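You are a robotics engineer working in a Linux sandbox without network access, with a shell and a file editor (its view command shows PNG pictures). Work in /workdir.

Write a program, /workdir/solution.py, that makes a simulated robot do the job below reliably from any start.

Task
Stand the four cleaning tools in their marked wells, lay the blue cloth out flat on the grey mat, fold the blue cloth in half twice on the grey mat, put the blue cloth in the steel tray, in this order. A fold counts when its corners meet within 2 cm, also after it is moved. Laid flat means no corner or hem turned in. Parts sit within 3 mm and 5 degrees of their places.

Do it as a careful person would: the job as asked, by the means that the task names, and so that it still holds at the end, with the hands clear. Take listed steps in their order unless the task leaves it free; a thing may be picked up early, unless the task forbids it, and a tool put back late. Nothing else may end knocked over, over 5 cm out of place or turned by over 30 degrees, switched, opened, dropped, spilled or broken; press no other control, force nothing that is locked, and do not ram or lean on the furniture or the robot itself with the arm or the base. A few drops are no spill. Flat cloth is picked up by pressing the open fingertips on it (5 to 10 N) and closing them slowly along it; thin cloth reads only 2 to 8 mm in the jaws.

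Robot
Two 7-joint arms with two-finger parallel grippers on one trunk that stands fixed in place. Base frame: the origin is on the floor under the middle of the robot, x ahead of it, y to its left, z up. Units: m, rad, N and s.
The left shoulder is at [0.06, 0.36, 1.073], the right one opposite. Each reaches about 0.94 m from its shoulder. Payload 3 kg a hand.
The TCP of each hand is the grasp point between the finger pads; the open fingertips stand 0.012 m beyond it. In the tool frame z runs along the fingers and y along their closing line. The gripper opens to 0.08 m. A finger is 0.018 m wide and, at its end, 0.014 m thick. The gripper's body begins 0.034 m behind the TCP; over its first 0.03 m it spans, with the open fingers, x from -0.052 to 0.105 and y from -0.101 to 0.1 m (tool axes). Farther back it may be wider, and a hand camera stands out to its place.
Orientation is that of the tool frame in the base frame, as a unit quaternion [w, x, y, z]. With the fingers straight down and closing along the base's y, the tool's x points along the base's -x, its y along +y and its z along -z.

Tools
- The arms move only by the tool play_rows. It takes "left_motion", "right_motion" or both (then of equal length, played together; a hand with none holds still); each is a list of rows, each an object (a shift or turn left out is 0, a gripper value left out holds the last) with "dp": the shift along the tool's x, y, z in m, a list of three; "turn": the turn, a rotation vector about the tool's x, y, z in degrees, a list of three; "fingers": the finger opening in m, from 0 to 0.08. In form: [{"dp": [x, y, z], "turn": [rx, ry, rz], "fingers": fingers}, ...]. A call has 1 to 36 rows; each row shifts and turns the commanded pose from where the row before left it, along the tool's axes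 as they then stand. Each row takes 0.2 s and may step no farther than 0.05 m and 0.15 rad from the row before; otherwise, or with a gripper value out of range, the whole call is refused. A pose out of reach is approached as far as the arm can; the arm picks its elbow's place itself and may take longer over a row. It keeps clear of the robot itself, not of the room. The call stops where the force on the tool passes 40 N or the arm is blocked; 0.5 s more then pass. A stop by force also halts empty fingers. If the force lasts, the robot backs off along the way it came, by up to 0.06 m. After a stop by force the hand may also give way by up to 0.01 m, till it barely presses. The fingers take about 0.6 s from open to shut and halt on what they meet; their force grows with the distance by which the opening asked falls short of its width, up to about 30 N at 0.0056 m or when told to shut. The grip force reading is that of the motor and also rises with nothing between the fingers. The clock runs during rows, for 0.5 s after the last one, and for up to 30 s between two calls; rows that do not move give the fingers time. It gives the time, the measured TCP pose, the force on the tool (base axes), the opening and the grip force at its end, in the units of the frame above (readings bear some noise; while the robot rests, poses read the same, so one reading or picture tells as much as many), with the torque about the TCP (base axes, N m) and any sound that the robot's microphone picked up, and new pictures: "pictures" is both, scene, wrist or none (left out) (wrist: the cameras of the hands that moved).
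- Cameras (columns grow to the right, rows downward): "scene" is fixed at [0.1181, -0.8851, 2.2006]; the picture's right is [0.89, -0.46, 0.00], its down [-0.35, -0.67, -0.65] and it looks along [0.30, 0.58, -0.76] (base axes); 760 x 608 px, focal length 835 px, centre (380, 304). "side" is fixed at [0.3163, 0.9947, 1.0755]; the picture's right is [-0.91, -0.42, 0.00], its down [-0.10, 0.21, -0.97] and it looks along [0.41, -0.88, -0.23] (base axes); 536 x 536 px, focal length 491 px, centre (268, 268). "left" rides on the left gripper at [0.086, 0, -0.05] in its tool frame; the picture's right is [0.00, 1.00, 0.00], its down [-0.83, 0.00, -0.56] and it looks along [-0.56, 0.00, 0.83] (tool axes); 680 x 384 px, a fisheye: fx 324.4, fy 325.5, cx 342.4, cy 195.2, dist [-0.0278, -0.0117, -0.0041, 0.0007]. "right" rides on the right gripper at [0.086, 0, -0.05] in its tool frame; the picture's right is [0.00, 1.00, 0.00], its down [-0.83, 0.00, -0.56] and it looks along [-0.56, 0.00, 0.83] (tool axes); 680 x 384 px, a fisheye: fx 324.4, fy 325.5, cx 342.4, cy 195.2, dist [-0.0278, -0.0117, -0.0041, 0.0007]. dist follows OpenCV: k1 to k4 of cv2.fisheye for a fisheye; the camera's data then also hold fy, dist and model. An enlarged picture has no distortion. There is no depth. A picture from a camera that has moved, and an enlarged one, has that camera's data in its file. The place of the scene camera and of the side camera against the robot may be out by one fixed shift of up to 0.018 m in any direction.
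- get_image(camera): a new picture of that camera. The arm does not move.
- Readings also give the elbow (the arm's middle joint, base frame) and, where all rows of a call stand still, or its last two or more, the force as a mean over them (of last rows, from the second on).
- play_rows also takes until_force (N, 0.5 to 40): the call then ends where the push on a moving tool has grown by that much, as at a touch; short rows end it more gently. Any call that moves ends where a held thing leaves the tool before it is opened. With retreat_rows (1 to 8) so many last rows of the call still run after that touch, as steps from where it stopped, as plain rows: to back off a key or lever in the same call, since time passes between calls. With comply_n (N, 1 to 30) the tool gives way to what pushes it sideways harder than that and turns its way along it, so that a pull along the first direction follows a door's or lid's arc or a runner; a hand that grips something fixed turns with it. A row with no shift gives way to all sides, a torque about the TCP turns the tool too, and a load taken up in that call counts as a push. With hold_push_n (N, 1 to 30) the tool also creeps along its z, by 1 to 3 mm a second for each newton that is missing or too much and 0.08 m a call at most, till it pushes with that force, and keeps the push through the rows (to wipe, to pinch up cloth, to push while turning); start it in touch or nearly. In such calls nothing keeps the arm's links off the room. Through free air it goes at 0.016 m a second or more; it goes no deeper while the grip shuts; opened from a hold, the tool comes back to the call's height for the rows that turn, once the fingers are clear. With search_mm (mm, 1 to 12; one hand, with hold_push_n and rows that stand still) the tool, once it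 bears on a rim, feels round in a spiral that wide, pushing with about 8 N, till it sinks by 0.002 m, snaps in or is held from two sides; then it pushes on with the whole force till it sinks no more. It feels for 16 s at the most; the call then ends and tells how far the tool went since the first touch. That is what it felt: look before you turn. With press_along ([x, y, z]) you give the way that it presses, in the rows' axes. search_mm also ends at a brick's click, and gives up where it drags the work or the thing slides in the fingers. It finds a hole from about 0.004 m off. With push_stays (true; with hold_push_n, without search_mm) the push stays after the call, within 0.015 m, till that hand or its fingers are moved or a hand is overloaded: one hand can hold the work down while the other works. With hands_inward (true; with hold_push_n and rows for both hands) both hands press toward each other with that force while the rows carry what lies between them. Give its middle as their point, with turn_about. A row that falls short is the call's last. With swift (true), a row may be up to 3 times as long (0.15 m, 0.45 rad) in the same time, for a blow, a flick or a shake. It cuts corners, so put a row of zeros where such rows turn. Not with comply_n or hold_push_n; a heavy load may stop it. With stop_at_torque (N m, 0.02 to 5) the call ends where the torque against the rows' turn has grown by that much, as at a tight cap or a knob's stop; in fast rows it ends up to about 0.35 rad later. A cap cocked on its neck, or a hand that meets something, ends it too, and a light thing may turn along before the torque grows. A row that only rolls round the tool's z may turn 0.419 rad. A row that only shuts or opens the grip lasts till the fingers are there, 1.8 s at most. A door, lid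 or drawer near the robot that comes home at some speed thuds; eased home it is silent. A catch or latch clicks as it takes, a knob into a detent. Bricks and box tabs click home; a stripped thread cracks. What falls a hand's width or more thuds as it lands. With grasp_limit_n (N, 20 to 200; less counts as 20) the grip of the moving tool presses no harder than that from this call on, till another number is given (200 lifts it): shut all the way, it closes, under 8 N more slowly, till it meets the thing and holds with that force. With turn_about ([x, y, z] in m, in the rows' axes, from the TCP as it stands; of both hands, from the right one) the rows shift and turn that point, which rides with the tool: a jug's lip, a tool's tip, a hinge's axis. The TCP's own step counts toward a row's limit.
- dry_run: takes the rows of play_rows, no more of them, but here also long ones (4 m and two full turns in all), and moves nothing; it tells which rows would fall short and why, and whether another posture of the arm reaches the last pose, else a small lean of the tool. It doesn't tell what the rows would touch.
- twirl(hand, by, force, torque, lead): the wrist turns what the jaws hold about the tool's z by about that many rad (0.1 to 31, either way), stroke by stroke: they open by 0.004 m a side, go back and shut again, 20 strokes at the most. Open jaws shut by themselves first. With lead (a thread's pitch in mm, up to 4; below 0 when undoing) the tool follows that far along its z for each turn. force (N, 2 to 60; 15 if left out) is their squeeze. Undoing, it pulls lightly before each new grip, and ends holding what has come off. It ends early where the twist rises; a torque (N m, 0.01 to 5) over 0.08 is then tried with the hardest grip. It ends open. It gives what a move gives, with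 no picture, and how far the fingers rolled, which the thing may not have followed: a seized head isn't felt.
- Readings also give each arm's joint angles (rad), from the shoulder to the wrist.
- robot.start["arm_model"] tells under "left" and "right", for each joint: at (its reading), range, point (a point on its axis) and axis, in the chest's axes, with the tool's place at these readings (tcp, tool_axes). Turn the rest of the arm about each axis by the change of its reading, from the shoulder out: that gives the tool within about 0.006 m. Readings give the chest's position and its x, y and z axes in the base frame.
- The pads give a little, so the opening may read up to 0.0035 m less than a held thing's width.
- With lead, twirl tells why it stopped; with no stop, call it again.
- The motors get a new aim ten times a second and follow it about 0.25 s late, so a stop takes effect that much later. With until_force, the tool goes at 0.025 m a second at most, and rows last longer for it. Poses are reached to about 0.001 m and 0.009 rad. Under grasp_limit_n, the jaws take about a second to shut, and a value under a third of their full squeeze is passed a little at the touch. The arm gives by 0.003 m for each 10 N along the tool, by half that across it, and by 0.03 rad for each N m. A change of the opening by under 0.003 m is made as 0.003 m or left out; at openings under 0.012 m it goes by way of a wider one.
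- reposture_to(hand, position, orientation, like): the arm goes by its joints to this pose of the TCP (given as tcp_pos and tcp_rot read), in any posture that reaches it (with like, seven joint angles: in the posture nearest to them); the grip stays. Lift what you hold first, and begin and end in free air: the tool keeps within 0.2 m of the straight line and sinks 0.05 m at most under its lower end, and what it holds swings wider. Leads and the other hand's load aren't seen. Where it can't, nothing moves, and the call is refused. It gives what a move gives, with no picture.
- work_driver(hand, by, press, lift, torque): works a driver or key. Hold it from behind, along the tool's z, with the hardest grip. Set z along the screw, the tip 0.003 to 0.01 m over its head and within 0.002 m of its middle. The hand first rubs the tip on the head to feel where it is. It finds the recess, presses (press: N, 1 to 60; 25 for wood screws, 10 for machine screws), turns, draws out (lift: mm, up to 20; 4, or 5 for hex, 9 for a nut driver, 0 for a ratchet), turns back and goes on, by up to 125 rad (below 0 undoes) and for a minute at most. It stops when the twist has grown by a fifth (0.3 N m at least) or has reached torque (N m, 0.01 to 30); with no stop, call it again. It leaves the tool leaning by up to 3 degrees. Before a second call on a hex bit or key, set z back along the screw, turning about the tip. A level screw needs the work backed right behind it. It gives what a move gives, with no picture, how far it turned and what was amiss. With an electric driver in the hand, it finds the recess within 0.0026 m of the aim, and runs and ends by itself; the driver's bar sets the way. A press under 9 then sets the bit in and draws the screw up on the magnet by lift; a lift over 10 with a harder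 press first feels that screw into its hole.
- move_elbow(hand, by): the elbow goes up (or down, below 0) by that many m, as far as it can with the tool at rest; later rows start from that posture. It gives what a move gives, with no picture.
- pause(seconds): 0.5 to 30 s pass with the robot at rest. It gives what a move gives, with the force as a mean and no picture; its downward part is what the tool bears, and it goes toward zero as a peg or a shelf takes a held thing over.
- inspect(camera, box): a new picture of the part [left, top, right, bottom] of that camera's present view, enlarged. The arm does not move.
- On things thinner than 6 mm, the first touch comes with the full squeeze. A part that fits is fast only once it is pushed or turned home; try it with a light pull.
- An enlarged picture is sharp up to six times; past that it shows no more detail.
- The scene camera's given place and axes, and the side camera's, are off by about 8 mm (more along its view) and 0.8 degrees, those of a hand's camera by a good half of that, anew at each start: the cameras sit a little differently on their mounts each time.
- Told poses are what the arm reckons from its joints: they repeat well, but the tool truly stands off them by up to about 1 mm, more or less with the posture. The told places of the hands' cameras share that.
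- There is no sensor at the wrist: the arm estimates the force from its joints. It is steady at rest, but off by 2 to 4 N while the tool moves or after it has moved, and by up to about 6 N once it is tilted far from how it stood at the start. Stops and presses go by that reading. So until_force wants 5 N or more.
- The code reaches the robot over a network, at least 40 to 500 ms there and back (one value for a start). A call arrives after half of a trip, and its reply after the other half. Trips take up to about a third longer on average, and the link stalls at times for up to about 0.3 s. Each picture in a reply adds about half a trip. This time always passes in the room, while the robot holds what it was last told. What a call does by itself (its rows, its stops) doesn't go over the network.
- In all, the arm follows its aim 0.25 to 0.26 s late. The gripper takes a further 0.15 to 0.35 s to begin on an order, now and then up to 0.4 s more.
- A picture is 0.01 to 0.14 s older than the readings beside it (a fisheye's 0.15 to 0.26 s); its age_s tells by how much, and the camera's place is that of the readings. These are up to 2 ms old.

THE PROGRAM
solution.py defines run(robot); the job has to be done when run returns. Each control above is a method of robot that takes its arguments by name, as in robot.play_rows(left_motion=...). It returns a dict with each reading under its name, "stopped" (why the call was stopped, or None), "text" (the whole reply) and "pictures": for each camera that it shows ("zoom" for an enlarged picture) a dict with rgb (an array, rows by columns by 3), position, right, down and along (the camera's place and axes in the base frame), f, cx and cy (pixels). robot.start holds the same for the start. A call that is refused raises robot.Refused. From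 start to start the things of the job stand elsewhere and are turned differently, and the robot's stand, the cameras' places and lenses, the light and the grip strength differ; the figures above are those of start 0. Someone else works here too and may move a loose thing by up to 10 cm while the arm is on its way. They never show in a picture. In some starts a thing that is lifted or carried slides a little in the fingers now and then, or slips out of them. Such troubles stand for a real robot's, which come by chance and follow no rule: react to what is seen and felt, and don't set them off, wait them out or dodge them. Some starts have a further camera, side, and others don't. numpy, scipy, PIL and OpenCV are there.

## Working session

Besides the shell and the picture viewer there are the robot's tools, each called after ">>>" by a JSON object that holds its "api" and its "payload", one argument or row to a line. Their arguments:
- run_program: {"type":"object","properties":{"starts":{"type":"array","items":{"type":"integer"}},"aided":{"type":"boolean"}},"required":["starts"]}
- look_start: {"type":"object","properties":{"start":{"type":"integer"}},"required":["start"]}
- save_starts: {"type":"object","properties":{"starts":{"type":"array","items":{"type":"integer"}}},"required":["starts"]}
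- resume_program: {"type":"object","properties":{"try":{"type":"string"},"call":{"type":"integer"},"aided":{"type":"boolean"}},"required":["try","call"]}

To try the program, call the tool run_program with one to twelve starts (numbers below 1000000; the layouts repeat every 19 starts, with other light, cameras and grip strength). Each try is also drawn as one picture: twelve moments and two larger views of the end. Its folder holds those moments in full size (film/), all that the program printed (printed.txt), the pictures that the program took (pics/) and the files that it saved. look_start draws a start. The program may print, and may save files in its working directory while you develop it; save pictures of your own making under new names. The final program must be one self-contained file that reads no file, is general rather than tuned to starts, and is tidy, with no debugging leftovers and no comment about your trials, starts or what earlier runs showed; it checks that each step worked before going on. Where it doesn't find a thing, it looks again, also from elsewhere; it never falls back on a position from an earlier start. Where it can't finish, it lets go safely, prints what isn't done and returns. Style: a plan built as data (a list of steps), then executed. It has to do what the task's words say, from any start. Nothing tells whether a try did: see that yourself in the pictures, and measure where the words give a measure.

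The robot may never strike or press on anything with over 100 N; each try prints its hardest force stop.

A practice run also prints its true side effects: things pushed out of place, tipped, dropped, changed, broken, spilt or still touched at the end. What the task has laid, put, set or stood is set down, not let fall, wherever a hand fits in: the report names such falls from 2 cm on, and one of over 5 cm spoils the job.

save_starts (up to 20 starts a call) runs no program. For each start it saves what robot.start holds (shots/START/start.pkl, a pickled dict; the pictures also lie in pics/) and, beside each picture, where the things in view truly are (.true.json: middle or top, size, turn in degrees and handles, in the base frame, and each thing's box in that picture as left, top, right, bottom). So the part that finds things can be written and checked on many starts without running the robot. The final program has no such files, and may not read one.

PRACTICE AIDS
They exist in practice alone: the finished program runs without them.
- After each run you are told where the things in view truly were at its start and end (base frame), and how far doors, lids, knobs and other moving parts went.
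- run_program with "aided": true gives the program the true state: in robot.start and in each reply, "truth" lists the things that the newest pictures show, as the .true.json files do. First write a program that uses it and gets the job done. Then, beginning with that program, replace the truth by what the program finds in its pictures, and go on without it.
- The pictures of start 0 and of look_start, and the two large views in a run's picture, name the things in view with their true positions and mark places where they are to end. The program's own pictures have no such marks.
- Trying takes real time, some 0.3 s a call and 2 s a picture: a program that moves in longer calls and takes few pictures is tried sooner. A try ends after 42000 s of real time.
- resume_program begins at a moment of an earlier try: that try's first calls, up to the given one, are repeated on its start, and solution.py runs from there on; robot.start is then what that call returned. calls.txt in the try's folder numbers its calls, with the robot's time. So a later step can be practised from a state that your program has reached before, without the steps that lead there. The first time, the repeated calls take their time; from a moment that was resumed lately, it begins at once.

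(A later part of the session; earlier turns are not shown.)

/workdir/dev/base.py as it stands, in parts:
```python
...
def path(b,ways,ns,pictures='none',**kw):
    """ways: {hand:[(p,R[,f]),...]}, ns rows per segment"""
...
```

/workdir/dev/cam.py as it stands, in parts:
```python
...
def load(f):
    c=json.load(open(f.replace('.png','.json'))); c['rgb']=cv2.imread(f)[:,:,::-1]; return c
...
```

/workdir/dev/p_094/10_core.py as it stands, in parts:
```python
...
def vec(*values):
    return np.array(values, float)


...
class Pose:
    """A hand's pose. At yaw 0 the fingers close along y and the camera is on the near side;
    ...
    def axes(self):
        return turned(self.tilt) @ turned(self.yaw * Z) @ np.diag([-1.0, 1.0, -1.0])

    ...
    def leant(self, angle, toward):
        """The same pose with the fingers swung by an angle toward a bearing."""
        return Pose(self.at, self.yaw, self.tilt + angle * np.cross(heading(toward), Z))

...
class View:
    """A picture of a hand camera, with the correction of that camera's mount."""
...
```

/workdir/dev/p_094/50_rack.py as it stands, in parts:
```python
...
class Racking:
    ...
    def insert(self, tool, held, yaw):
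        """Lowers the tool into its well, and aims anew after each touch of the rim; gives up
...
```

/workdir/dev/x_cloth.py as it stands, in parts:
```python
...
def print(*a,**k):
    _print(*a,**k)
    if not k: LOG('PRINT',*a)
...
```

>>> {"api": "run_program", "payload": {
  "starts": [254,255,256,257,258,259,260,261,262,263,264,265]
}}

```text
start 254: the program ran to its end; ended at 391 s after 198 calls; force stops 0; side effects: none; picture: runs/094_start254/film.png
truly, at the start (base frame, m): dust blower middle [0.524, 0.376, 0.797], turned -86.0 degrees; dropper bottle middle [0.614, 0.436, 0.785], turned 36.0 degrees; swab tube middle [0.744, 0.397, 0.789], turned -72.0 degrees; lens brush middle [0.681, 0.404, 0.791], turned -58.0 degrees; blue cloth middle [0.537, -0.288, 0.746], its own corners [[0.483, -0.406, 0.741], [0.641, -0.425, 0.741], [0.52, -0.208, 0.749], [0.447, -0.144, 0.741]], 51% lying open; grey mat top [0.618, 0.065, 0.742], turned -90.0 degrees; steel tray top [0.763, -0.26, 0.744], turned -90.0 degrees; steel tray middle [0.763, -0.26, 0.752], turned -90.0 degrees; thumb nut middle [0.618, 0.598, 0.746], turned 90.0 degrees; thumb nut middle [0.688, 0.598, 0.746], turned 90.0 degrees; thumb nut middle [0.758, 0.598, 0.746], turned 90.0 degrees; leaflet middle [0.941, 0.214, 0.873], turned -82.0 degrees; glass trap chamber middle [0.833, 0.598, 0.775], turned -90.0 degrees
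truly, at the end (base frame, m): dust blower middle [0.725, 0.295, 0.803], turned -85.0 degrees; dropper bottle middle [0.653, 0.295, 0.791], turned 126.0 degrees; swab tube middle [0.584, 0.295, 0.795], turned -72.0 degrees; lens brush middle [0.522, 0.295, 0.798], turned 2.0 degrees; blue cloth middle [0.761, -0.259, 0.749], its own corners [[0.701, -0.191, 0.745], [0.705, -0.192, 0.746], [0.701, -0.189, 0.747], [0.7, -0.199, 0.749]], 25% lying open; grey mat top [0.618, 0.065, 0.742], turned -90.0 degrees; steel tray top [0.763, -0.26, 0.744], turned -90.0 degrees; thumb nut middle [0.618, 0.598, 0.746], turned 90.0 degrees; steel tray middle [0.763, -0.26, 0.752], turned -90.0 degrees; thumb nut middle [0.688, 0.598, 0.746], turned 90.0 degrees
The job is done.

start 255: the program ran to its end; ended at 439 s after 203 calls; force stops 0; side effects: none; picture: runs/094_start255/film.png
truly, at the start (base frame, m): dust blower middle [0.487, 0.431, 0.797], turned 128.0 degrees; dropper bottle middle [0.734, 0.406, 0.785], turned 42.0 degrees; swab tube middle [0.601, 0.434, 0.789], turned -103.0 degrees; lens brush middle [0.631, 0.381, 0.791], turned -92.0 degrees; blue cloth middle [0.497, -0.282, 0.746], its own corners [[0.449, -0.404, 0.741], [0.609, -0.414, 0.741], [0.475, -0.204, 0.749], [0.398, -0.144, 0.741]], 51% lying open; grey mat top [0.618, 0.065, 0.742], turned -90.0 degrees; steel tray top [0.763, -0.26, 0.744], turned -90.0 degrees; steel tray middle [0.763, -0.26, 0.752], turned -90.0 degrees; thumb nut middle [0.618, 0.598, 0.746], turned 90.0 degrees; thumb nut middle [0.688, 0.598, 0.746], turned 90.0 degrees; thumb nut middle [0.758, 0.598, 0.746], turned 90.0 degrees; glass trap chamber middle [0.833, 0.598, 0.775], turned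 -90.0 degrees; cooling plate middle [0.643, 0.697, 0.745], turned -90.0 degrees
truly, at the end (base frame, m): dust blower middle [0.726, 0.294, 0.803], turned 129.0 degrees; dropper bottle middle [0.652, 0.296, 0.791], turned 27.0 degrees; swab tube middle [0.583, 0.296, 0.795], turned -102.0 degrees; lens brush middle [0.523, 0.295, 0.798], turned -3.0 degrees; blue cloth middle [0.761, -0.264, 0.751], its own corners [[0.698, -0.199, 0.745], [0.702, -0.202, 0.746], [0.699, -0.192, 0.746], [0.698, -0.204, 0.748]], 25% lying open; grey mat top [0.618, 0.065, 0.742], turned -90.0 degrees; steel tray top [0.763, -0.26, 0.744], turned -90.0 degrees; thumb nut middle [0.618, 0.598, 0.746], turned 90.0 degrees; steel tray middle [0.763, -0.26, 0.752], turned -90.0 degrees; thumb nut middle [0.688, 0.598, 0.746], turned 90.0 degrees
The job is done.

start 256: the program ran to its end; ended at 416 s after 205 calls; force stops 0; side effects: none; picture: runs/094_start256/film.png
truly, at the start (base frame, m): dust blower middle [0.561, 0.563, 0.797], turned -99.0 degrees; dropper bottle middle [0.784, 0.497, 0.785], turned -113.0 degrees; swab tube middle [0.84, 0.432, 0.789], turned -56.0 degrees; lens brush middle [0.601, 0.491, 0.791], turned -64.0 degrees; blue cloth middle [0.548, -0.184, 0.746], its own corners [[0.459, -0.277, 0.741], [0.601, -0.348, 0.741], [0.558, -0.103, 0.749], [0.511, -0.019, 0.741]], 51% lying open; grey mat top [0.668, 0.165, 0.742], turned -90.0 degrees; steel tray top [0.813, -0.16, 0.744], turned -90.0 degrees
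truly, at the end (base frame, m): dust blower middle [0.775, 0.396, 0.803], turned -100.0 degrees; dropper bottle middle [0.702, 0.395, 0.791], turned -113.0 degrees; swab tube middle [0.634, 0.395, 0.795], turned -56.0 degrees; lens brush middle [0.571, 0.395, 0.798], turned -19.0 degrees; blue cloth middle [0.806, -0.165, 0.747], its own corners [[0.747, -0.097, 0.745], [0.75, -0.1, 0.746], [0.743, -0.092, 0.747], [0.744, -0.102, 0.748]], 28% lying open; grey mat top [0.668, 0.165, 0.742], turned -90.0 degrees; steel tray top [0.813, -0.16, 0.744], turned -90.0 degrees; thumb nut middle [0.668, 0.698, 0.746], turned 90.0 degrees; steel tray middle [0.813, -0.16, 0.752], turned -90.0 degrees; thumb nut middle [0.738, 0.698, 0.746], turned 90.0 degrees
The job is done.

start 257: the program ran to its end; ended at 433 s after 195 calls; force stops 0; side effects: none; picture: runs/094_start257/film.png
truly, at the start (base frame, m): dust blower middle [0.597, 0.4, 0.797], turned 75.0 degrees; dropper bottle middle [0.857, 0.387, 0.785], turned -101.0 degrees; swab tube middle [0.799, 0.416, 0.789], turned -81.0 degrees; lens brush middle [0.753, 0.367, 0.791], turned -70.0 degrees; blue cloth middle [0.597, -0.276, 0.746], its own corners [[0.547, -0.396, 0.741], [0.706, -0.41, 0.741], [0.577, -0.198, 0.75], [0.503, -0.135, 0.741]], 51% lying open; grey mat top [0.718, 0.065, 0.742], turned -90.0 degrees; steel tray top [0.863, -0.26, 0.744], turned -90.0 degrees; steel tray middle [0.863, -0.26, 0.752], turned -90.0 degrees
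truly, at the end (base frame, m): dust blower middle [0.825, 0.295, 0.803], turned 77.0 degrees; dropper bottle middle [0.752, 0.295, 0.791], turned 50.0 degrees; swab tube middle [0.684, 0.295, 0.795], turned -65.0 degrees; lens brush middle [0.622, 0.295, 0.797], turned 19.0 degrees; blue cloth middle [0.858, -0.26, 0.752], its own corners [[0.792, -0.196, 0.747], [0.796, -0.197, 0.749], [0.797, -0.195, 0.752], [0.794, -0.207, 0.75]], 24% lying open; grey mat top [0.718, 0.065, 0.742], turned -90.0 degrees; steel tray top [0.863, -0.26, 0.744], turned -90.0 degrees; thumb nut middle [0.718, 0.598, 0.746], turned 90.0 degrees; steel tray middle [0.863, -0.26, 0.752], turned -90.0 degrees; thumb nut middle [0.788, 0.598, 0.746], turned 90.0 degrees
The job is done.

start 258: the program ran to its end; ended at 486 s after 207 calls; force stops 0; side effects: none; picture: runs/094_start258/film.png
truly, at the start (base frame, m): dust blower middle [0.499, 0.408, 0.797], turned 115.0 degrees; dropper bottle middle [0.567, 0.418, 0.785], turned 75.0 degrees; swab tube middle [0.844, 0.401, 0.789], turned -60.0 degrees; lens brush middle [0.719, 0.486, 0.791], turned -106.0 degrees; blue cloth middle [0.551, -0.213, 0.746], its own corners [[0.476, -0.318, 0.741], [0.627, -0.367, 0.741], [0.552, -0.127, 0.746], [0.489, -0.054, 0.743]], 51% lying open; grey mat top [0.668, 0.115, 0.742], turned -90.0 degrees; steel tray top [0.813, -0.21, 0.744], turned -90.0 degrees; steel tray middle [0.813, -0.21, 0.752], turned -90.0 degrees
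truly, at the end (base frame, m): dust blower middle [0.775, 0.346, 0.803], turned 115.0 degrees; dropper bottle middle [0.703, 0.345, 0.791], turned -120.0 degrees; swab tube middle [0.634, 0.345, 0.795], turned -60.0 degrees; lens brush middle [0.571, 0.345, 0.797], turned -105.0 degrees; blue cloth middle [0.806, -0.211, 0.747], its own corners [[0.745, -0.143, 0.745], [0.749, -0.146, 0.746], [0.745, -0.138, 0.747], [0.745, -0.15, 0.749]], 27% lying open; grey mat top [0.668, 0.115, 0.742], turned -90.0 degrees; steel tray top [0.813, -0.21, 0.744], turned -90.0 degrees; thumb nut middle [0.668, 0.648, 0.746], turned 90.0 degrees; steel tray middle [0.813, -0.21, 0.752], turned -90.0 degrees; thumb nut middle [0.738, 0.648, 0.746], turned 90.0 degrees
The job is done.

start 259: the program ran to its end; ended at 397 s after 203 calls; force stops 0; side effects: none; picture: runs/094_start259/film.png
truly, at the start (base frame, m): dust blower middle [0.453, 0.434, 0.797], turned -16.0 degrees; dropper bottle middle [0.854, 0.445, 0.785], turned -27.0 degrees; swab tube middle [0.583, 0.458, 0.789], turned -114.0 degrees; lens brush middle [0.531, 0.451, 0.791], turned -123.0 degrees; blue cloth middle [0.454, -0.252, 0.746], its own corners [[0.364, -0.344, 0.741], [0.506, -0.416, 0.741], [0.465, -0.171, 0.749], [0.418, -0.086, 0.741]], 51% lying open; grey mat top [0.568, 0.115, 0.742], turned -90.0 degrees; steel tray top [0.713, -0.21, 0.744], turned -90.0 degrees; thumb nut middle [0.568, 0.648, 0.746], turned 90.0 degrees; thumb nut middle [0.638, 0.648, 0.746], turned 90.0 degrees; steel tray middle [0.713, -0.21, 0.752], turned -90.0 degrees; thumb nut middle [0.708, 0.648, 0.746], turned 90.0 degrees; glass trap chamber middle [0.783, 0.648, 0.775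], turned -90.0 degrees; cooling plate middle [0.593, 0.748, 0.745], turned -90.0 degrees; magnet coil middle [0.742, 0.748, 0.749], turned -90.0 degrees
truly, at the end (base frame, m): dust blower middle [0.675, 0.346, 0.803], turned -16.0 degrees; dropper bottle middle [0.602, 0.346, 0.791], turned -12.0 degrees; swab tube middle [0.534, 0.346, 0.795], turned -114.0 degrees; lens brush middle [0.472, 0.345, 0.798], turned -62.0 degrees; blue cloth middle [0.711, -0.211, 0.751], its own corners [[0.646, -0.148, 0.748], [0.648, -0.149, 0.749], [0.645, -0.146, 0.75], [0.645, -0.158, 0.75]], 25% lying open; grey mat top [0.568, 0.115, 0.742], turned -90.0 degrees; steel tray top [0.713, -0.21, 0.744], turned -90.0 degrees; thumb nut middle [0.568, 0.648, 0.746], turned 90.0 degrees; steel tray middle [0.713, -0.21, 0.752], turned -90.0 degrees; thumb nut middle [0.638, 0.648, 0.746], turned 90.0 degrees
The job is done.

start 260: the program ran to its end; ended at 432 s after 200 calls; force stops 0; side effects: none; picture: runs/094_start260/film.png
truly, at the start (base frame, m): dust blower middle [0.578, 0.412, 0.797], turned -40.0 degrees; dropper bottle middle [0.818, 0.451, 0.785], turned 51.0 degrees; swab tube middle [0.785, 0.386, 0.789], turned -88.0 degrees; lens brush middle [0.65, 0.427, 0.791], turned -62.0 degrees; blue cloth middle [0.589, -0.294, 0.746], its own corners [[0.517, -0.403, 0.741], [0.671, -0.445, 0.741], [0.582, -0.214, 0.75], [0.522, -0.138, 0.741]], 52% lying open; grey mat top [0.718, 0.065, 0.742], turned -90.0 degrees; steel tray top [0.863, -0.26, 0.744], turned -90.0 degrees; steel tray middle [0.863, -0.26, 0.752], turned -90.0 degrees
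truly, at the end (base frame, m): dust blower middle [0.825, 0.295, 0.803], turned -39.0 degrees; dropper bottle middle [0.752, 0.295, 0.791], turned 50.0 degrees; swab tube middle [0.684, 0.295, 0.795], turned -88.0 degrees; lens brush middle [0.622, 0.295, 0.798], turned -61.0 degrees; blue cloth middle [0.862, -0.259, 0.752], its own corners [[0.803, -0.19, 0.745], [0.802, -0.191, 0.746], [0.797, -0.192, 0.747], [0.798, -0.206, 0.748]], 25% lying open; grey mat top [0.718, 0.065, 0.742], turned -90.0 degrees; steel tray top [0.863, -0.26, 0.744], turned -90.0 degrees; thumb nut middle [0.718, 0.598, 0.746], turned 90.0 degrees; steel tray middle [0.863, -0.26, 0.752], turned -90.0 degrees; thumb nut middle [0.788, 0.598, 0.746], turned 90.0 degrees
The job is done.

start 261: the program ran to its end; ended at 390 s after 201 calls; force stops 0; side effects: none; picture: runs/094_start261/film.png
truly, at the start (base frame, m): dust blower middle [0.789, 0.495, 0.797], turned -8.0 degrees; dropper bottle middle [0.702, 0.55, 0.785], turned 155.0 degrees; swab tube middle [0.646, 0.509, 0.789], turned -107.0 degrees; lens brush middle [0.524, 0.487, 0.791], turned -70.0 degrees; blue cloth middle [0.539, -0.182, 0.746], its own corners [[0.468, -0.293, 0.741], [0.624, -0.333, 0.741], [0.533, -0.1, 0.749], [0.469, -0.028, 0.741]], 51% lying open; grey mat top [0.618, 0.165, 0.742], turned -90.0 degrees; steel tray top [0.763, -0.16, 0.744], turned -90.0 degrees; steel tray middle [0.763, -0.16, 0.752], turned -90.0 degrees; thumb nut middle [0.618, 0.698, 0.746], turned 90.0 degrees
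truly, at the end (base frame, m): dust blower middle [0.726, 0.396, 0.803], turned -6.0 degrees; dropper bottle middle [0.652, 0.394, 0.791], turned 155.0 degrees; swab tube middle [0.584, 0.395, 0.795], turned -107.0 degrees; lens brush middle [0.521, 0.395, 0.798], turned -39.0 degrees; blue cloth middle [0.765, -0.164, 0.752], its own corners [[0.7, -0.1, 0.756], [0.704, -0.102, 0.755], [0.698, -0.099, 0.757], [0.701, -0.112, 0.755]], 24% lying open; grey mat top [0.618, 0.165, 0.742], turned -90.0 degrees; steel tray top [0.763, -0.16, 0.744], turned -90.0 degrees; thumb nut middle [0.618, 0.698, 0.746], turned 90.0 degrees; steel tray middle [0.763, -0.16, 0.752], turned -90.0 degrees; thumb nut middle [0.688, 0.698, 0.746], turned 90.0 degrees
The job is done.

start 262: the program ran to its end; ended at 1228 s after 468 calls; force stops 0; side effects: none; picture: runs/094_start262/film.png
truly, at the start (base frame, m): dust blower middle [0.574, 0.466, 0.797], turned -129.0 degrees; dropper bottle middle [0.662, 0.485, 0.785], turned -38.0 degrees; swab tube middle [0.71, 0.428, 0.789], turned -74.0 degrees; lens brush middle [0.731, 0.468, 0.791], turned -92.0 degrees; blue cloth middle [0.546, -0.241, 0.746], its own corners [[0.464, -0.341, 0.741], [0.613, -0.4, 0.741], [0.55, -0.159, 0.749], [0.495, -0.079, 0.741]], 51% lying open; grey mat top [0.668, 0.115, 0.742], turned -90.0 degrees; steel tray top [0.813, -0.21, 0.744], turned -90.0 degrees
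truly, at the end (base frame, m): dust blower middle [0.775, 0.345, 0.803], turned -129.0 degrees; dropper bottle middle [0.701, 0.346, 0.791], turned 123.0 degrees; swab tube middle [0.634, 0.346, 0.795], turned -10.0 degrees; lens brush middle [0.572, 0.345, 0.798], turned 150.0 degrees; blue cloth middle [0.811, -0.205, 0.752], its own corners [[0.748, -0.138, 0.745], [0.751, -0.14, 0.746], [0.748, -0.142, 0.746], [0.745, -0.152, 0.747]], 24% lying open; grey mat top [0.668, 0.115, 0.742], turned -90.0 degrees; steel tray top [0.813, -0.21, 0.744], turned -90.0 degrees; thumb nut middle [0.668, 0.648, 0.746], turned 90.0 degrees; steel tray middle [0.813, -0.21, 0.752], turned -90.0 degrees; thumb nut middle [0.738, 0.648, 0.746], turned 90.0 degrees
Trouble: stopped in row 3 (left hand): the held thing left the tool; the commanded pose is now the measured one
Trouble: stopped in row 10 (left hand): the held thing left the tool; the commanded pose is now the measured one
Trouble: the hand met something on its way down to the dropper bottle
Trouble: the hand met something on its way down to the dropper bottle
Trouble: the hand met something on its way down to the dropper bottle
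Trouble: the hand met something on its way down to the swab tube
Trouble: the hand met something on its way down to the swab tube
The job is done.

start 263: the program ran to its end; ended at 847 s after 368 calls; force stops 4, the hardest at 56 N; side effects: none; picture: runs/094_start263/film.png
truly, at the start (base frame, m): dust blower middle [0.798, 0.401, 0.797], turned -98.0 degrees; dropper bottle middle [0.574, 0.422, 0.785], turned -39.0 degrees; swab tube middle [0.715, 0.408, 0.789], turned -115.0 degrees; lens brush middle [0.655, 0.399, 0.791], turned -92.0 degrees; blue cloth middle [0.564, -0.316, 0.746], its own corners [[0.494, -0.426, 0.741], [0.649, -0.465, 0.741], [0.557, -0.234, 0.748], [0.493, -0.161, 0.741]], 51% lying open; grey mat top [0.668, 0.065, 0.742], turned -90.0 degrees; steel tray top [0.813, -0.26, 0.744], turned -90.0 degrees; thumb nut middle [0.668, 0.598, 0.746], turned 90.0 degrees; thumb nut middle [0.738, 0.598, 0.746], turned 90.0 degrees; steel tray middle [0.813, -0.26, 0.752], turned -90.0 degrees; thumb nut middle [0.808, 0.598, 0.746], turned 90.0 degrees; leaflet middle [1.01, 0.24, 0.873], turned -92.0 degrees; glass trap chamber middle [0.883, 0.598, 0.775], turned -90.0 degrees; cooling plate middle [0.693, 0.698, 0.745], turned -90.0 degrees
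truly, at the end (base frame, m): dust blower middle [0.775, 0.295, 0.803], turned -98.0 degrees; dropper bottle middle [0.702, 0.296, 0.791], turned -39.0 degrees; swab tube middle [0.634, 0.295, 0.795], turned 56.0 degrees; lens brush middle [0.571, 0.295, 0.798], turned -45.0 degrees; blue cloth middle [0.588, -0.295, 0.743], its own corners [[0.575, -0.381, 0.741], [0.573, -0.381, 0.741], [0.568, -0.389, 0.742], [0.573, -0.384, 0.744]], 28% lying open; grey mat top [0.668, 0.065, 0.742], turned -90.0 degrees; steel tray top [0.813, -0.26, 0.744], turned -90.0 degrees; steel tray middle [0.813, -0.26, 0.752], turned -90.0 degrees; thumb nut middle [0.668, 0.598, 0.746], turned 90.0 degrees; thumb nut middle [0.738, 0.598, 0.746], turned 90.0 degrees
Trouble: stopped in row 7 (left hand): the held thing left the tool; the commanded pose is now the measured one
Trouble: stopped in row 24 (left hand): the force on the tool passed its limit at 40 N (the readings are from after the stop); the commanded pose is now the measured one
Trouble: stopped in row 9 (left hand): the held thing left the tool; the commanded pose is now the measured one
Trouble: stopped in row 5 (left hand): the held thing left the tool; the commanded pose is now the measured one
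Trouble: stopped in row 8 (right hand): the force on the tool passed its limit at 45 N (the readings are from after the stop); the commanded pose is now the measured one
Trouble: stopped in row 8 (right hand): the force on the tool passed its limit at 46 N (the readings are from after the stop); the commanded pose is now the measured one
Trouble: stopped in row 8 (right hand): the force on the tool passed its limit at 56 N (the readings are from after the stop); the commanded pose is now the measured one
Not done: put the cloth in the tray
Not done: leave the cloth folded inside the tray, with the hands clear

start 264: the program ran to its end; ended at 398 s after 198 calls; force stops 0; side effects: none; picture: runs/094_start264/film.png
truly, at the start (base frame, m): dust blower middle [0.543, 0.456, 0.797], turned -177.0 degrees; dropper bottle middle [0.867, 0.434, 0.785], turned 131.0 degrees; swab tube middle [0.727, 0.47, 0.789], turned -97.0 degrees; lens brush middle [0.617, 0.47, 0.791], turned -86.0 degrees; blue cloth middle [0.555, -0.252, 0.746], its own corners [[0.478, -0.358, 0.741], [0.631, -0.407, 0.741], [0.553, -0.169, 0.749], [0.495, -0.093, 0.741]], 51% lying open; grey mat top [0.668, 0.115, 0.742], turned -90.0 degrees; steel tray top [0.813, -0.21, 0.744], turned -90.0 degrees; steel tray middle [0.813, -0.21, 0.752], turned -90.0 degrees
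truly, at the end (base frame, m): dust blower middle [0.775, 0.345, 0.803], turned -177.0 degrees; dropper bottle middle [0.702, 0.346, 0.791], turned 131.0 degrees; swab tube middle [0.634, 0.345, 0.795], turned -82.0 degrees; lens brush middle [0.572, 0.346, 0.798], turned -40.0 degrees; blue cloth middle [0.809, -0.214, 0.75], its own corners [[0.748, -0.149, 0.745], [0.752, -0.151, 0.746], [0.745, -0.144, 0.747], [0.748, -0.157, 0.748]], 26% lying open; grey mat top [0.668, 0.115, 0.742], turned -90.0 degrees; steel tray top [0.813, -0.21, 0.744], turned -90.0 degrees; thumb nut middle [0.668, 0.648, 0.746], turned 90.0 degrees; steel tray middle [0.813, -0.21, 0.752], turned -90.0 degrees; thumb nut middle [0.738, 0.648, 0.746], turned 90.0 degrees
The job is done.

start 265: the program ran to its end; ended at 416 s after 196 calls; force stops 0; side effects: none; picture: runs/094_start265/film.png
truly, at the start (base frame, m): dust blower middle [0.717, 0.352, 0.797], turned -40.0 degrees; dropper bottle middle [0.74, 0.433, 0.785], turned 156.0 degrees; swab tube middle [0.602, 0.435, 0.789], turned -95.0 degrees; lens brush middle [0.535, 0.392, 0.791], turned -89.0 degrees; blue cloth middle [0.418, -0.266, 0.746], its own corners [[0.351, -0.378, 0.741], [0.507, -0.414, 0.741], [0.409, -0.185, 0.749], [0.344, -0.113, 0.741]], 51% lying open; grey mat top [0.568, 0.065, 0.742], turned -90.0 degrees; steel tray top [0.713, -0.26, 0.744], turned -90.0 degrees; steel tray middle [0.713, -0.26, 0.752], turned -90.0 degrees; thumb nut middle [0.568, 0.598, 0.746], turned 90.0 degrees; thumb nut middle [0.638, 0.598, 0.746], turned 90.0 degrees; thumb nut middle [0.708, 0.598, 0.746], turned 90.0 degrees; glass trap chamber middle [0.783, 0.598, 0.775],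 turned -90.0 degrees; leaflet middle [0.893, 0.114, 0.873], turned -89.0 degrees; cooling plate middle [0.593, 0.697, 0.745], turned -90.0 degrees
truly, at the end (base frame, m): dust blower middle [0.676, 0.296, 0.803], turned -39.0 degrees; dropper bottle middle [0.602, 0.296, 0.791], turned -174.0 degrees; swab tube middle [0.533, 0.295, 0.795], turned -95.0 degrees; lens brush middle [0.472, 0.295, 0.798], turned -29.0 degrees; blue cloth middle [0.711, -0.265, 0.748], its own corners [[0.656, -0.195, 0.745], [0.658, -0.195, 0.746], [0.651, -0.191, 0.747], [0.652, -0.204, 0.748]], 27% lying open; grey mat top [0.568, 0.065, 0.742], turned -90.0 degrees; steel tray top [0.713, -0.26, 0.744], turned -90.0 degrees; thumb nut middle [0.568, 0.598, 0.746], turned 90.0 degrees; steel tray middle [0.713, -0.26, 0.752], turned -90.0 degrees; thumb nut middle [0.638, 0.598, 0.746], turned 90.0 degrees
The job is done.
```

```bash
cd /workdir/runs/094_start263; ls; ls pics | wc -l; ls film; tail -75 calls.txt | cut -c1-260
```

```text
calls.txt
film
film.png
pics
printed.txt
solution.py
202
00_0s.png
01_24s.png
02_65s.png
03_91s.png
04_142s.png
05_178s.png
06_274s.png
07_340s.png
08_478s.png
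09_589s.png
10_774s.png
11_847s.png
294 677.1 s play_rows
295 678.0 s play_rows
296 679.2 s play_rows
297 682.0 s play_rows
298 687.5 s play_rows
299 689.1 s play_rows
300 691.9 s play_rows
301 694.5 s play_rows
302 696.2 s play_rows
303 699.9 s play_rows
304 701.7 s play_rows
305 703.3 s play_rows
306 706.7 s play_rows
307 709.5 s play_rows
308 710.5 s play_rows
309 712.8 s play_rows
310 715.1 s play_rows
311 716.5 s play_rows
312 719.3 s play_rows
313 720.7 s play_rows
314 723.7 s play_rows
315 726.2 s play_rows
316 727.1 s play_rows
317 728.7 s play_rows
318 729.7 s play_rows
319 734.8 s play_rows
320 738.2 s play_rows
321 739.8 s play_rows
322 741.4 s play_rows
323 742.6 s play_rows
324 743.6 s play_rows
325 745.0 s play_rows
326 749.5 s play_rows
327 750.5 s play_rows
328 752.2 s play_rows
329 753.2 s play_rows
330 757.0 s play_rows
331 758.0 s play_rows
332 760.8 s play_rows
333 762.6 s play_rows
334 764.2 s play_rows
335 769.6 s play_rows
336 771.0 s play_rows
337 772.2 s play_rows
338 773.6 s play_rows
339 774.6 s play_rows
340 775.8 s play_rows
341 776.9 s play_rows
342 780.5 s play_rows
343 781.5 s play_rows
344 786.0 s play_rows
345 787.0 s play_rows
346 791.0 s reposture_to
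347 793.5 s play_rows
348 795.1 s play_rows
349 798.9 s play_rows
350 799.9 s play_rows
351 803.5 s play_rows
352 804.5 s play_rows
353 809.3 s play_rows
354 810.3 s play_rows
355 814.3 s reposture_to
356 816.6 s play_rows
357 818.2 s play_rows
358 822.1 s play_rows
359 823.1 s play_rows
360 826.7 s play_rows
361 827.7 s play_rows
362 832.4 s play_rows
363 833.4 s play_rows
364 837.4 s reposture_to
365 839.8 s play_rows
366 841.4 s play_rows
367 845.3 s play_rows
368 846.3 s play_rows
```

View /workdir/runs/094_start263/film.png

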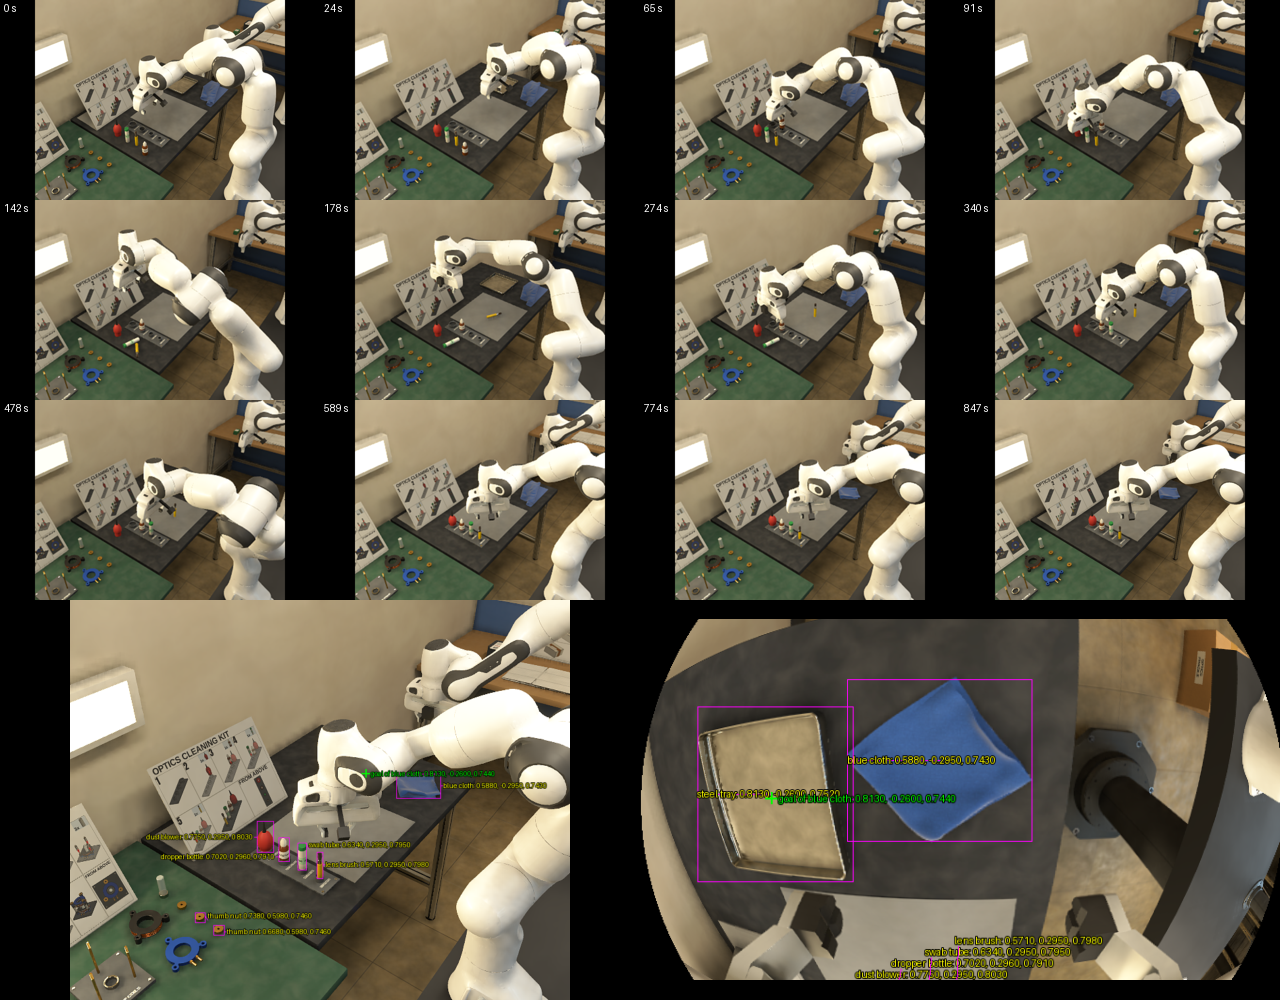

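```bash
cd /workdir; cat dev/p/60_cloth_sight.py; cat dev/p/20_mat.py; ls runs/094_start263/pics | tail -40; cat dev/edg.py; cat dev/top.py
```

```text
# ---------------------------------------------------------------------------- finding the cloth and the tray

CLOTH = 0.276           # the length of a hem
CLOTH_TOP = 0.003
TRAY_HALF = 0.105
TRAY_RIM = 0.025


def blueness(colours):
    return (colours[..., 2] - colours[..., 0]) / (colours[..., 2] + colours[..., 0] + 0.15)


def from_above(views, grid, tone):
    """A tone at each point, by the view that looks down on it most steeply; nan where none does."""
    slants = [np.where(view.shows(grid.points), unit(grid.points - view.camera()[0])[..., 2], 0) for view in views]
    tones = np.array([tone(view.colours(grid.points)) for view in views])
    return np.where(np.min(slants, 0) < -0.5, np.take_along_axis(tones, np.argmin(slants, 0)[None], 0)[0], np.nan)


class Outline:
    """The cloth as seen from above: the points of its rim, and the smallest rectangle round it."""

    def __init__(self, rim, whole, views):
        self.rim, self.whole, self.views = rim, whole, views
        self.contour = rim[:, :2].astype(np.float32)
        self.area = cv2.contourArea(self.contour)
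        middle, _, turn = cv2.minAreaRect(self.contour * 1000)
        self.middle = level(middle) / 1000
        self.ahead, self.left = heading(wrap(turn, 90)), heading(wrap(turn, 90) + 90)
        self.size = np.ptp(rim @ self.ahead), np.ptp(rim @ self.left)

    def outermost(self, direction):
        extent = self.rim @ unit(direction)
        return self.rim[extent > extent.max() - 0.0007].mean(0)

    def corner(self, ahead, left):
        return self.outermost(ahead * self.ahead + left * self.left)

    def angle_at(self, point, radius=0.025):
        """The angle that the cloth fills round a point of its rim."""
        return 2 * sum(self.inside(point + radius * heading(angle)) > 0 for angle in range(0, 360, 2))

    def is_full_square(self):
        """Whether the whole cloth shows, with straight hems of full length and sharp corners."""
        corners = np.array([self.corner(*signs) for signs in ((-1, -1), (1, -1), (1, 1), (-1, 1))])
        hems = np.roll(corners, -1, 0) - corners
        bulge = max(((self.rim - corner) @ np.cross(unit(hem), Z)).max() for corner, hem in zip(corners, hems))
        return (self.area > 0.93 * CLOTH ** 2 and np.linalg.norm(hems, axis=1).min() > CLOTH - 0.02
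                and bulge < 0.014 and max(map(self.angle_at, corners)) <= 112)

    def within(self, middle, half):
        """Whether the cloth lies inside a rectangle."""
        return (abs(self.rim - middle) <= half).all()

    def inside(self, point):
        """How far a point lies inside the rim; below 0 if it is outside."""
        return cv2.pointPolygonTest(self.contour, (float(point[0]), float(point[1])), True)

    def near_hem(self):
        """The two points on the robot's side that look most like the ends of a hem that lies
        straight: by hand, and with the direction that leads from the hem into the cloth."""
        tips = {tuple(self.outermost(heading(angle))) for angle in range(0, 360, 15)}

        def likeness(ends):
            right, left = np.array(ends)
            span, along = apart(right, left), unit(left - right)
            inward = np.cross(along, Z)
            if inward[0] < 0.4 or not 0.17 < span < CLOTH + 0.012:
                return -np.inf
            hem = [abs(self.inside(point)) < 0.005 for point in np.linspace(right, left, 20)]
            sides = [abs(self.inside(end + step * inward)) < 0.005 for end in (right, left) for step in (0.012, 0.024)]
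            behind = max((right - self.rim) @ inward)
            return np.mean(hem) + 0.4 * np.mean(sides) + 8 * min(span, CLOTH - 0.008) - 8 * behind + 0.3 * inward[0]

        ends = max(itertools.permutations(tips, 2), key=likeness)
        if likeness(ends) == -np.inf:
            raise Trouble("the cloth offers nothing to take it by")
        right, left = np.array(ends)
        return {"left": left, "right": right}, np.cross(unit(left - right), Z)


def find_cloth(views, middle, reach_x, reach_y):
    """The outline of the largest blue patch on the bench, or None."""
    grid = Grid(level(middle) + CLOTH_TOP * Z, reach_x, reach_y, 0.0008)
    blue = from_above(views, grid, blueness)
    unseen = cv2.dilate(np.pad(np.isnan(blue)[1:-1, 1:-1], 1, constant_values=True).astype(np.uint8), np.ones((5, 5)))
    mask = cv2.morphologyEx((np.nan_to_num(blue) > 0.16).astype(np.uint8), cv2.MORPH_OPEN, np.ones((3, 3)))
    patches = cv2.findContours(mask, cv2.RETR_EXTERNAL, cv2.CHAIN_APPROX_NONE)[0]
    patch = max(patches, key=cv2.contourArea, default=None)
    if patch is None or cv2.contourArea(patch) * grid.step ** 2 < 0.004:
        return None
    columns, rows = patch[:, 0].T
    return Outline(grid.place(rows, columns) - CLOTH_TOP * Z, not unseen[rows, columns].any(), views)


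def find_tray(views, middle):
    """The middle and the turn of the tray, or None."""
    rim, normals = outline(np.zeros(3), vec(TRAY_HALF, TRAY_HALF, 0), 12)
    grid = Grid(level(middle) + TRAY_RIM * Z, 0.26, 0.26, 0.002)
    return find_shape(views, grid, rim, normals, range(-42, 46, 3), 0.003)


def find_right_edge(view, start):
    """The y of the bench's right edge, which is sought from a bare point of the bench on."""
    points = level(start) + np.arange(0, 0.4, 0.0005)[:, None, None] * -Y + np.linspace(-0.05, 0.05, 21)[:, None] * X
    colours = np.median(view.colours(points), 1)
    unlike = np.linalg.norm(colours - np.median(colours[:60], 0), axis=1) * view.shows(points).all(1)
    beyond = np.flatnonzero(np.convolve(unlike > 0.12, np.ones(30), "valid") == 30)
    if not len(beyond):
        raise Trouble("the bench's edge is not to be seen")
    return points[beyond[0], 0, 1]
# ---------------------------------------------------------------------------- the mat

MAT_HALF = vec(0.18, 0.175, 0)
MAT_TOP = 0.002


def brightness(colours):
    return colours.mean(-1)


def trace(view, points, normals, reach, tone, blur=0.001):
    """Looks to both sides of each point for the steepest fall of a tone along its normal.
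    Gives the places found and the height of the fall, which is 0 where nothing can be seen."""
    step = 0.00025
    offsets = np.arange(-reach - 2 * blur, reach + 2 * blur, step)
    across = points[:, None] + offsets[:, None] * normals[:, None]
    sideways = np.cross(normals, Z)[:, None]
    profile = np.mean([tone(view.colours(across + k * blur * sideways)) for k in (-1, 0, 1)], 0)
    fall = -gaussian_filter1d(profile, blur / step, axis=1, order=1, mode="nearest") * 2.5 * blur / step
    fall[:, abs(offsets) > reach] = 0
    peak = np.maximum(fall - 0.7 * fall.max(1, keepdims=True), 0) + 1e-9 * (fall == fall.max(1, keepdims=True))
    peak[abs(offsets - offsets[fall.argmax(1), None]) > 3 * blur] = 0
    found = points + (peak @ offsets / np.maximum(peak.sum(1), 1e-12))[:, None] * normals
    return found, fall.max(1) * view.shows(across).all(1)


def outline(centre, half, count):
    """Points along the sides of a rectangle that lies square to the robot, with their normals."""
    shares = np.linspace(-0.92, 0.92, count)
    normals = np.repeat([X, Y, -X, -Y], count, 0)
    return centre + half * (normals + np.tile(shares, 4)[:, None] * np.cross(Z, normals)), normals


def mosaic(views, grid, tone):
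    """The middle value of a tone over all views that show each point; nan where none does."""
    layers = [np.ma.array(tone(view.colours(grid.points)), mask=~view.shows(grid.points)) for view in views]
    return np.ma.median(np.ma.array(layers), 0).filled(np.nan)


def find_shape(views, grid, rim, normals, turns, gap):
    """The place and turn at which a light shape with this rim stands out best from the dark
    bench, or None."""
    light = np.log(mosaic(views, grid, brightness) + 0.02)
    border = int(abs(rim).max() * 1.5 / grid.step)
    rows, columns = light.shape
    light = np.pad(light, border, constant_values=np.nan)

    def beside(offset):
        row, column = border + np.rint(offset[:2] / grid.step).astype(int)
        return light[row:row + rows, column:column + columns]

    def contrast(turn):
        steps = [beside(point - gap * normal) - beside(point + gap * normal)
                 for point, normal in zip(rim @ turned(-turn * Z), normals @ turned(-turn * Z))]
        return np.nan_to_num(np.tanh(np.array(steps) / 0.4), nan=0.2).mean(0)

    score, turn = max(((contrast(turn), turn) for turn in turns), key=lambda pair: pair[0].max())
    return (level(grid.best(score)), turn) if score.max() > 0.55 else None


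def find_mat(views):
    grid = Grid(vec(0.66, 0.12, MAT_TOP), 0.5, 0.6, 0.004)
    found = find_shape(views, grid, *outline(np.zeros(3), MAT_HALF, 16), [0], 0.006)
    return found and found[0]


def find_leaflet(views, mat):
    """Points on the instruction card that leans behind the mat, from its lower left corner."""
    rim = np.r_[np.outer(np.linspace(0.008, 0.3, 18), -Y), np.outer(np.linspace(0.006, 0.02, 6), X)]
    normals = np.repeat([-X, Y], [18, 6], 0)
    found = find_shape(views, Grid(mat + vec(0.28, 0.2, 0), 0.11, 0.3, 0.003), rim, normals, range(-12, 13, 2), 0.005)
    corner, turn = found or (mat + vec(0.2, 0.36, 0), 0)
    along, up = np.mgrid[0:0.43:0.01, 0:0.27:0.01].reshape(2, -1, 1)
    return corner + (along * -Y + up * vec(0.55, 0, 1)) @ turned(-turn * Z)


def calibrate(arms, hand, views, mat, doubt):
    """Fits the camera's mount and the bench's height to the mat's edges in several views,
    and balances the camera's colours on the mat. The doubt is how far the mat's place may
    be out so far. Gives the middle of the mat."""
    prior = vec(*[0.005] * 3, *[0.6] * 3, doubt, doubt, doubt / 2)
    start = vec(*np.zeros(6), mat[0], mat[1], arms.bench_height)

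    def adopt(values):
        arms.mount[hand], arms.bench_height = values[:6], values[8]
        return vec(values[6], values[7], MAT_TOP)

    def misses(values, edges):
        centre = adopt(values)
        return np.concatenate([((view.points(pixels, MAT_TOP) - centre - MAT_HALF * normals) * normals).sum(1)
                               for view, pixels, normals in edges])

    values = start
    for reach in (0.013, 0.005, 0.003):
        rim, normals = outline(adopt(values), MAT_HALF, 30)
        edges = []
        for view in views:
            found, fall = trace(view, rim, normals, reach, brightness)
            good = (fall > 0.1) & (np.linalg.norm(rim - view.camera()[0], axis=1) < 0.55)
            edges.append((view, view.pixels(found[good]), normals[good]))
        values = least_squares(lambda v: np.r_[misses(v, edges) / 0.0005, (v - start) / prior],
                               values, loss="soft_l1", x_scale=prior).x
    left_over = abs(misses(values, edges))
    if len(left_over) < 100 or np.median(left_over) > 0.001:
        raise Trouble(f"the mat's edges do not fit in the {hand} camera")
    face = Grid(adopt(values), 0.15, 0.15, 0.01).points
    arms.grey[hand] = arms.grey[hand] * np.median(
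        np.concatenate([view.colours(face)[view.shows(face)] for view in views]), 0)
    return level(values[6:8])
342_right.json
342_right.png
348_left.json
348_left.png
348_right.json
348_right.png
355_right.json
355_right.png
363_right.json
363_right.png
365_right.json
365_right.png
375_right.json
375_right.png
377_right.json
377_right.png
379_right.json
379_right.png
388_right.json
388_right.png
390_right.json
390_right.png
392_right.json
392_right.png
394_right.json
394_right.png
399_right.json
399_right.png
401_right.json
401_right.png
403_right.json
403_right.png
409_right.json
409_right.png
411_right.json
411_right.png
413_right.json
413_right.png
418_right.json
418_right.png
import sys,glob,json,cv2,numpy as np,importlib.util
sys.path.insert(0,'dev'); import final_085 as s
class A: pass
def view(f,bench=None):
    p=json.load(open(f)); p={k:(np.array(v) if isinstance(v,list) and k!='dist' else v) for k,v in p.items()}
    p['rgb']=cv2.imread(f[:-4]+'png')[...,::-1]
    pose=s.Pose(s.vec(0,0,0.25),90).leant(10,-90)
    off=pose.axes@s.CAMERA
    a=A(); a.mount={'right':np.zeros(6)}; a.grey={'right':np.full(3,140.,'f4')}
    a.bench_height=p['position'][2]-0.25-off[2]; a.pose=lambda h:pose
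    v=s.View(a,'right',p); v.tcp=p['position']-off-a.bench_height*s.Z
    return v
for run in sorted(glob.glob('runs/076_*')+glob.glob('runs/085_*')+sum([glob.glob('runs/'+a+'_*') for a in sys.argv[1:]],[])):
    fs=[f for f in sorted(glob.glob(run+'/pics/*_right.json')) if (lambda p:abs(p['right'][0]+1)<.01 and abs(p['along'][1]-.41)<.03)(json.load(open(f)))]
    if len(fs)<2: print(run,'few'); continue
    v0,v1=view(fs[0]),view(fs[1])
    matx=v0.tcp[0]+0.105; maty=v0.tcp[1]-0.075+0.52
    # grey from the bench
    e0=s.find_right_edge(v0,s.vec(matx-0.105,maty-0.38,0))
    told=v1.tcp[1]-0.075+0.036
    try: e1=s.find_right_edge(v1,s.vec(matx+0.07,maty-0.47,0))
    except Exception: e1=np.nan
    c=s.find_cloth([v1],s.vec(matx-0.1,told+0.06,0),.2,.2)
    k=c.outermost(-s.heading(78))
    print(run[5:],fs[0][-14:-11],fs[1][-14:-11],'bench %.3f mat %.3f %.3f'%(v0.arms.bench_height,matx,maty),'edge-mat told %.4f e0 %.4f e1 %.4f'%(told-maty,e0-maty,e1-maty),'overhang %.1f'%((told-k[1])*1e3),'cornerx %.1f'%((k[0]-matx+.105)*1e3),'mid %.1f'%((c.middle[1]-told)*1e3),'size',np.round(np.array(c.size)*1e3), 'turn %.1f'%s.bearing(c.ahead))
from off import *
def top(views,mid,r=0.19,step=0.0006):
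    g=Grid(level(mid)+0.003*Z,r,r,step)
    im=np.dstack([np.nan_to_num(from_above(views,g,lambda c,k=k:c[...,k])) for k in range(3)])
    return (im*150)[::-1,::-1]
def loadall(run):
    import json,os
    out={}; files=[]
    for f in sorted(glob.glob(f'/workdir/runs/{run}/pics/*.json')):
        if f.endswith('.true.json'): continue
        j=json.load(open(f)); files.append([f[:-5]+'.png',np.r_[j['position'],j['along'],j['f']/1000]])
    for d in pickle.load(open(f'/workdir/runs/{run}/views.pkl','rb')):
        key=np.r_[d['pic']['position'],d['pic']['along'],d['pic']['f']/1000]
        c=[f for f in files if abs(f[1]-key).max()<1e-5]
        if not c or not os.path.exists(c[0][0]): continue
        files=[f for f in files if f is not c[0]]
        a=Arms(FR({})); a.mount=d['mount']; a.grey=d['grey']; a.bench_height=d['bench']
        v=mkview(a,d['hand'],{**d['pic'],'rgb':cv2.imread(c[0][0])[...,::-1]},d['axes']); v.pose=Pose.of(d['at'],d['axes'],d['yaw']); v.truth=d['truth']; v.n=d['n']; v.file=c[0][0]; out.setdefault(d['n'],[]).append(v)
    return out
def mat_of(run): return pickle.load(open(f'/workdir/runs/{run}/notes.pkl','rb'))[0][4]
```

```bash
cd /workdir; cat > dev/edg2.py <<'E'
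import sys,glob,json,cv2,numpy as np
sys.path.insert(0,'.'); import solution as s
class A: pass
def view(f):
    p=json.load(open(f)); p={k:(np.array(v) if isinstance(v,list) and k!='dist' else v) for k,v in p.items()}
    p['rgb']=cv2.imread(f[:-4]+'png')[...,::-1]
    pose=s.Pose(s.vec(0,0,0.25),90).leant(10,-90)
    off=pose.axes@s.CAMERA
    a=A(); a.mount={'right':np.zeros(6)}; a.grey={'right':np.full(3,140.,'f4')}
    a.bench_height=p['position'][2]-0.25-off[2]; a.pose=lambda h:pose
    v=s.View(a,'right',p); v.tcp=p['position']-off-a.bench_height*s.Z; v.file=f
    return v
def edge_views(run):
    return [f for f in sorted(glob.glob(run+'/pics/*_right.json')) if (lambda p:abs(p['right'][0]+1)<.01 and abs(p['along'][1]-.41)<.03)(json.load(open(f)))]
if __name__=='__main__':
    for f in edge_views('runs/094_start263'): v=view(f); print(f,v.tcp.round(3))
E
python3 dev/edg2.py
```

```text
runs/094_start263/pics/379_right.json [ 0.564 -0.38   0.25 ]
runs/094_start263/pics/388_right.json [ 0.564 -0.317  0.25 ]
runs/094_start263/pics/390_right.json [ 0.564 -0.317  0.25 ]
runs/094_start263/pics/394_right.json [ 0.562 -0.316  0.25 ]
runs/094_start263/pics/399_right.json [ 0.565 -0.318  0.25 ]
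runs/094_start263/pics/403_right.json [ 0.564 -0.317  0.25 ]
runs/094_start263/pics/409_right.json [ 0.564 -0.318  0.25 ]
runs/094_start263/pics/413_right.json [ 0.564 -0.317  0.25 ]
runs/094_start263/pics/418_right.json [ 0.564 -0.319  0.25 ]
```

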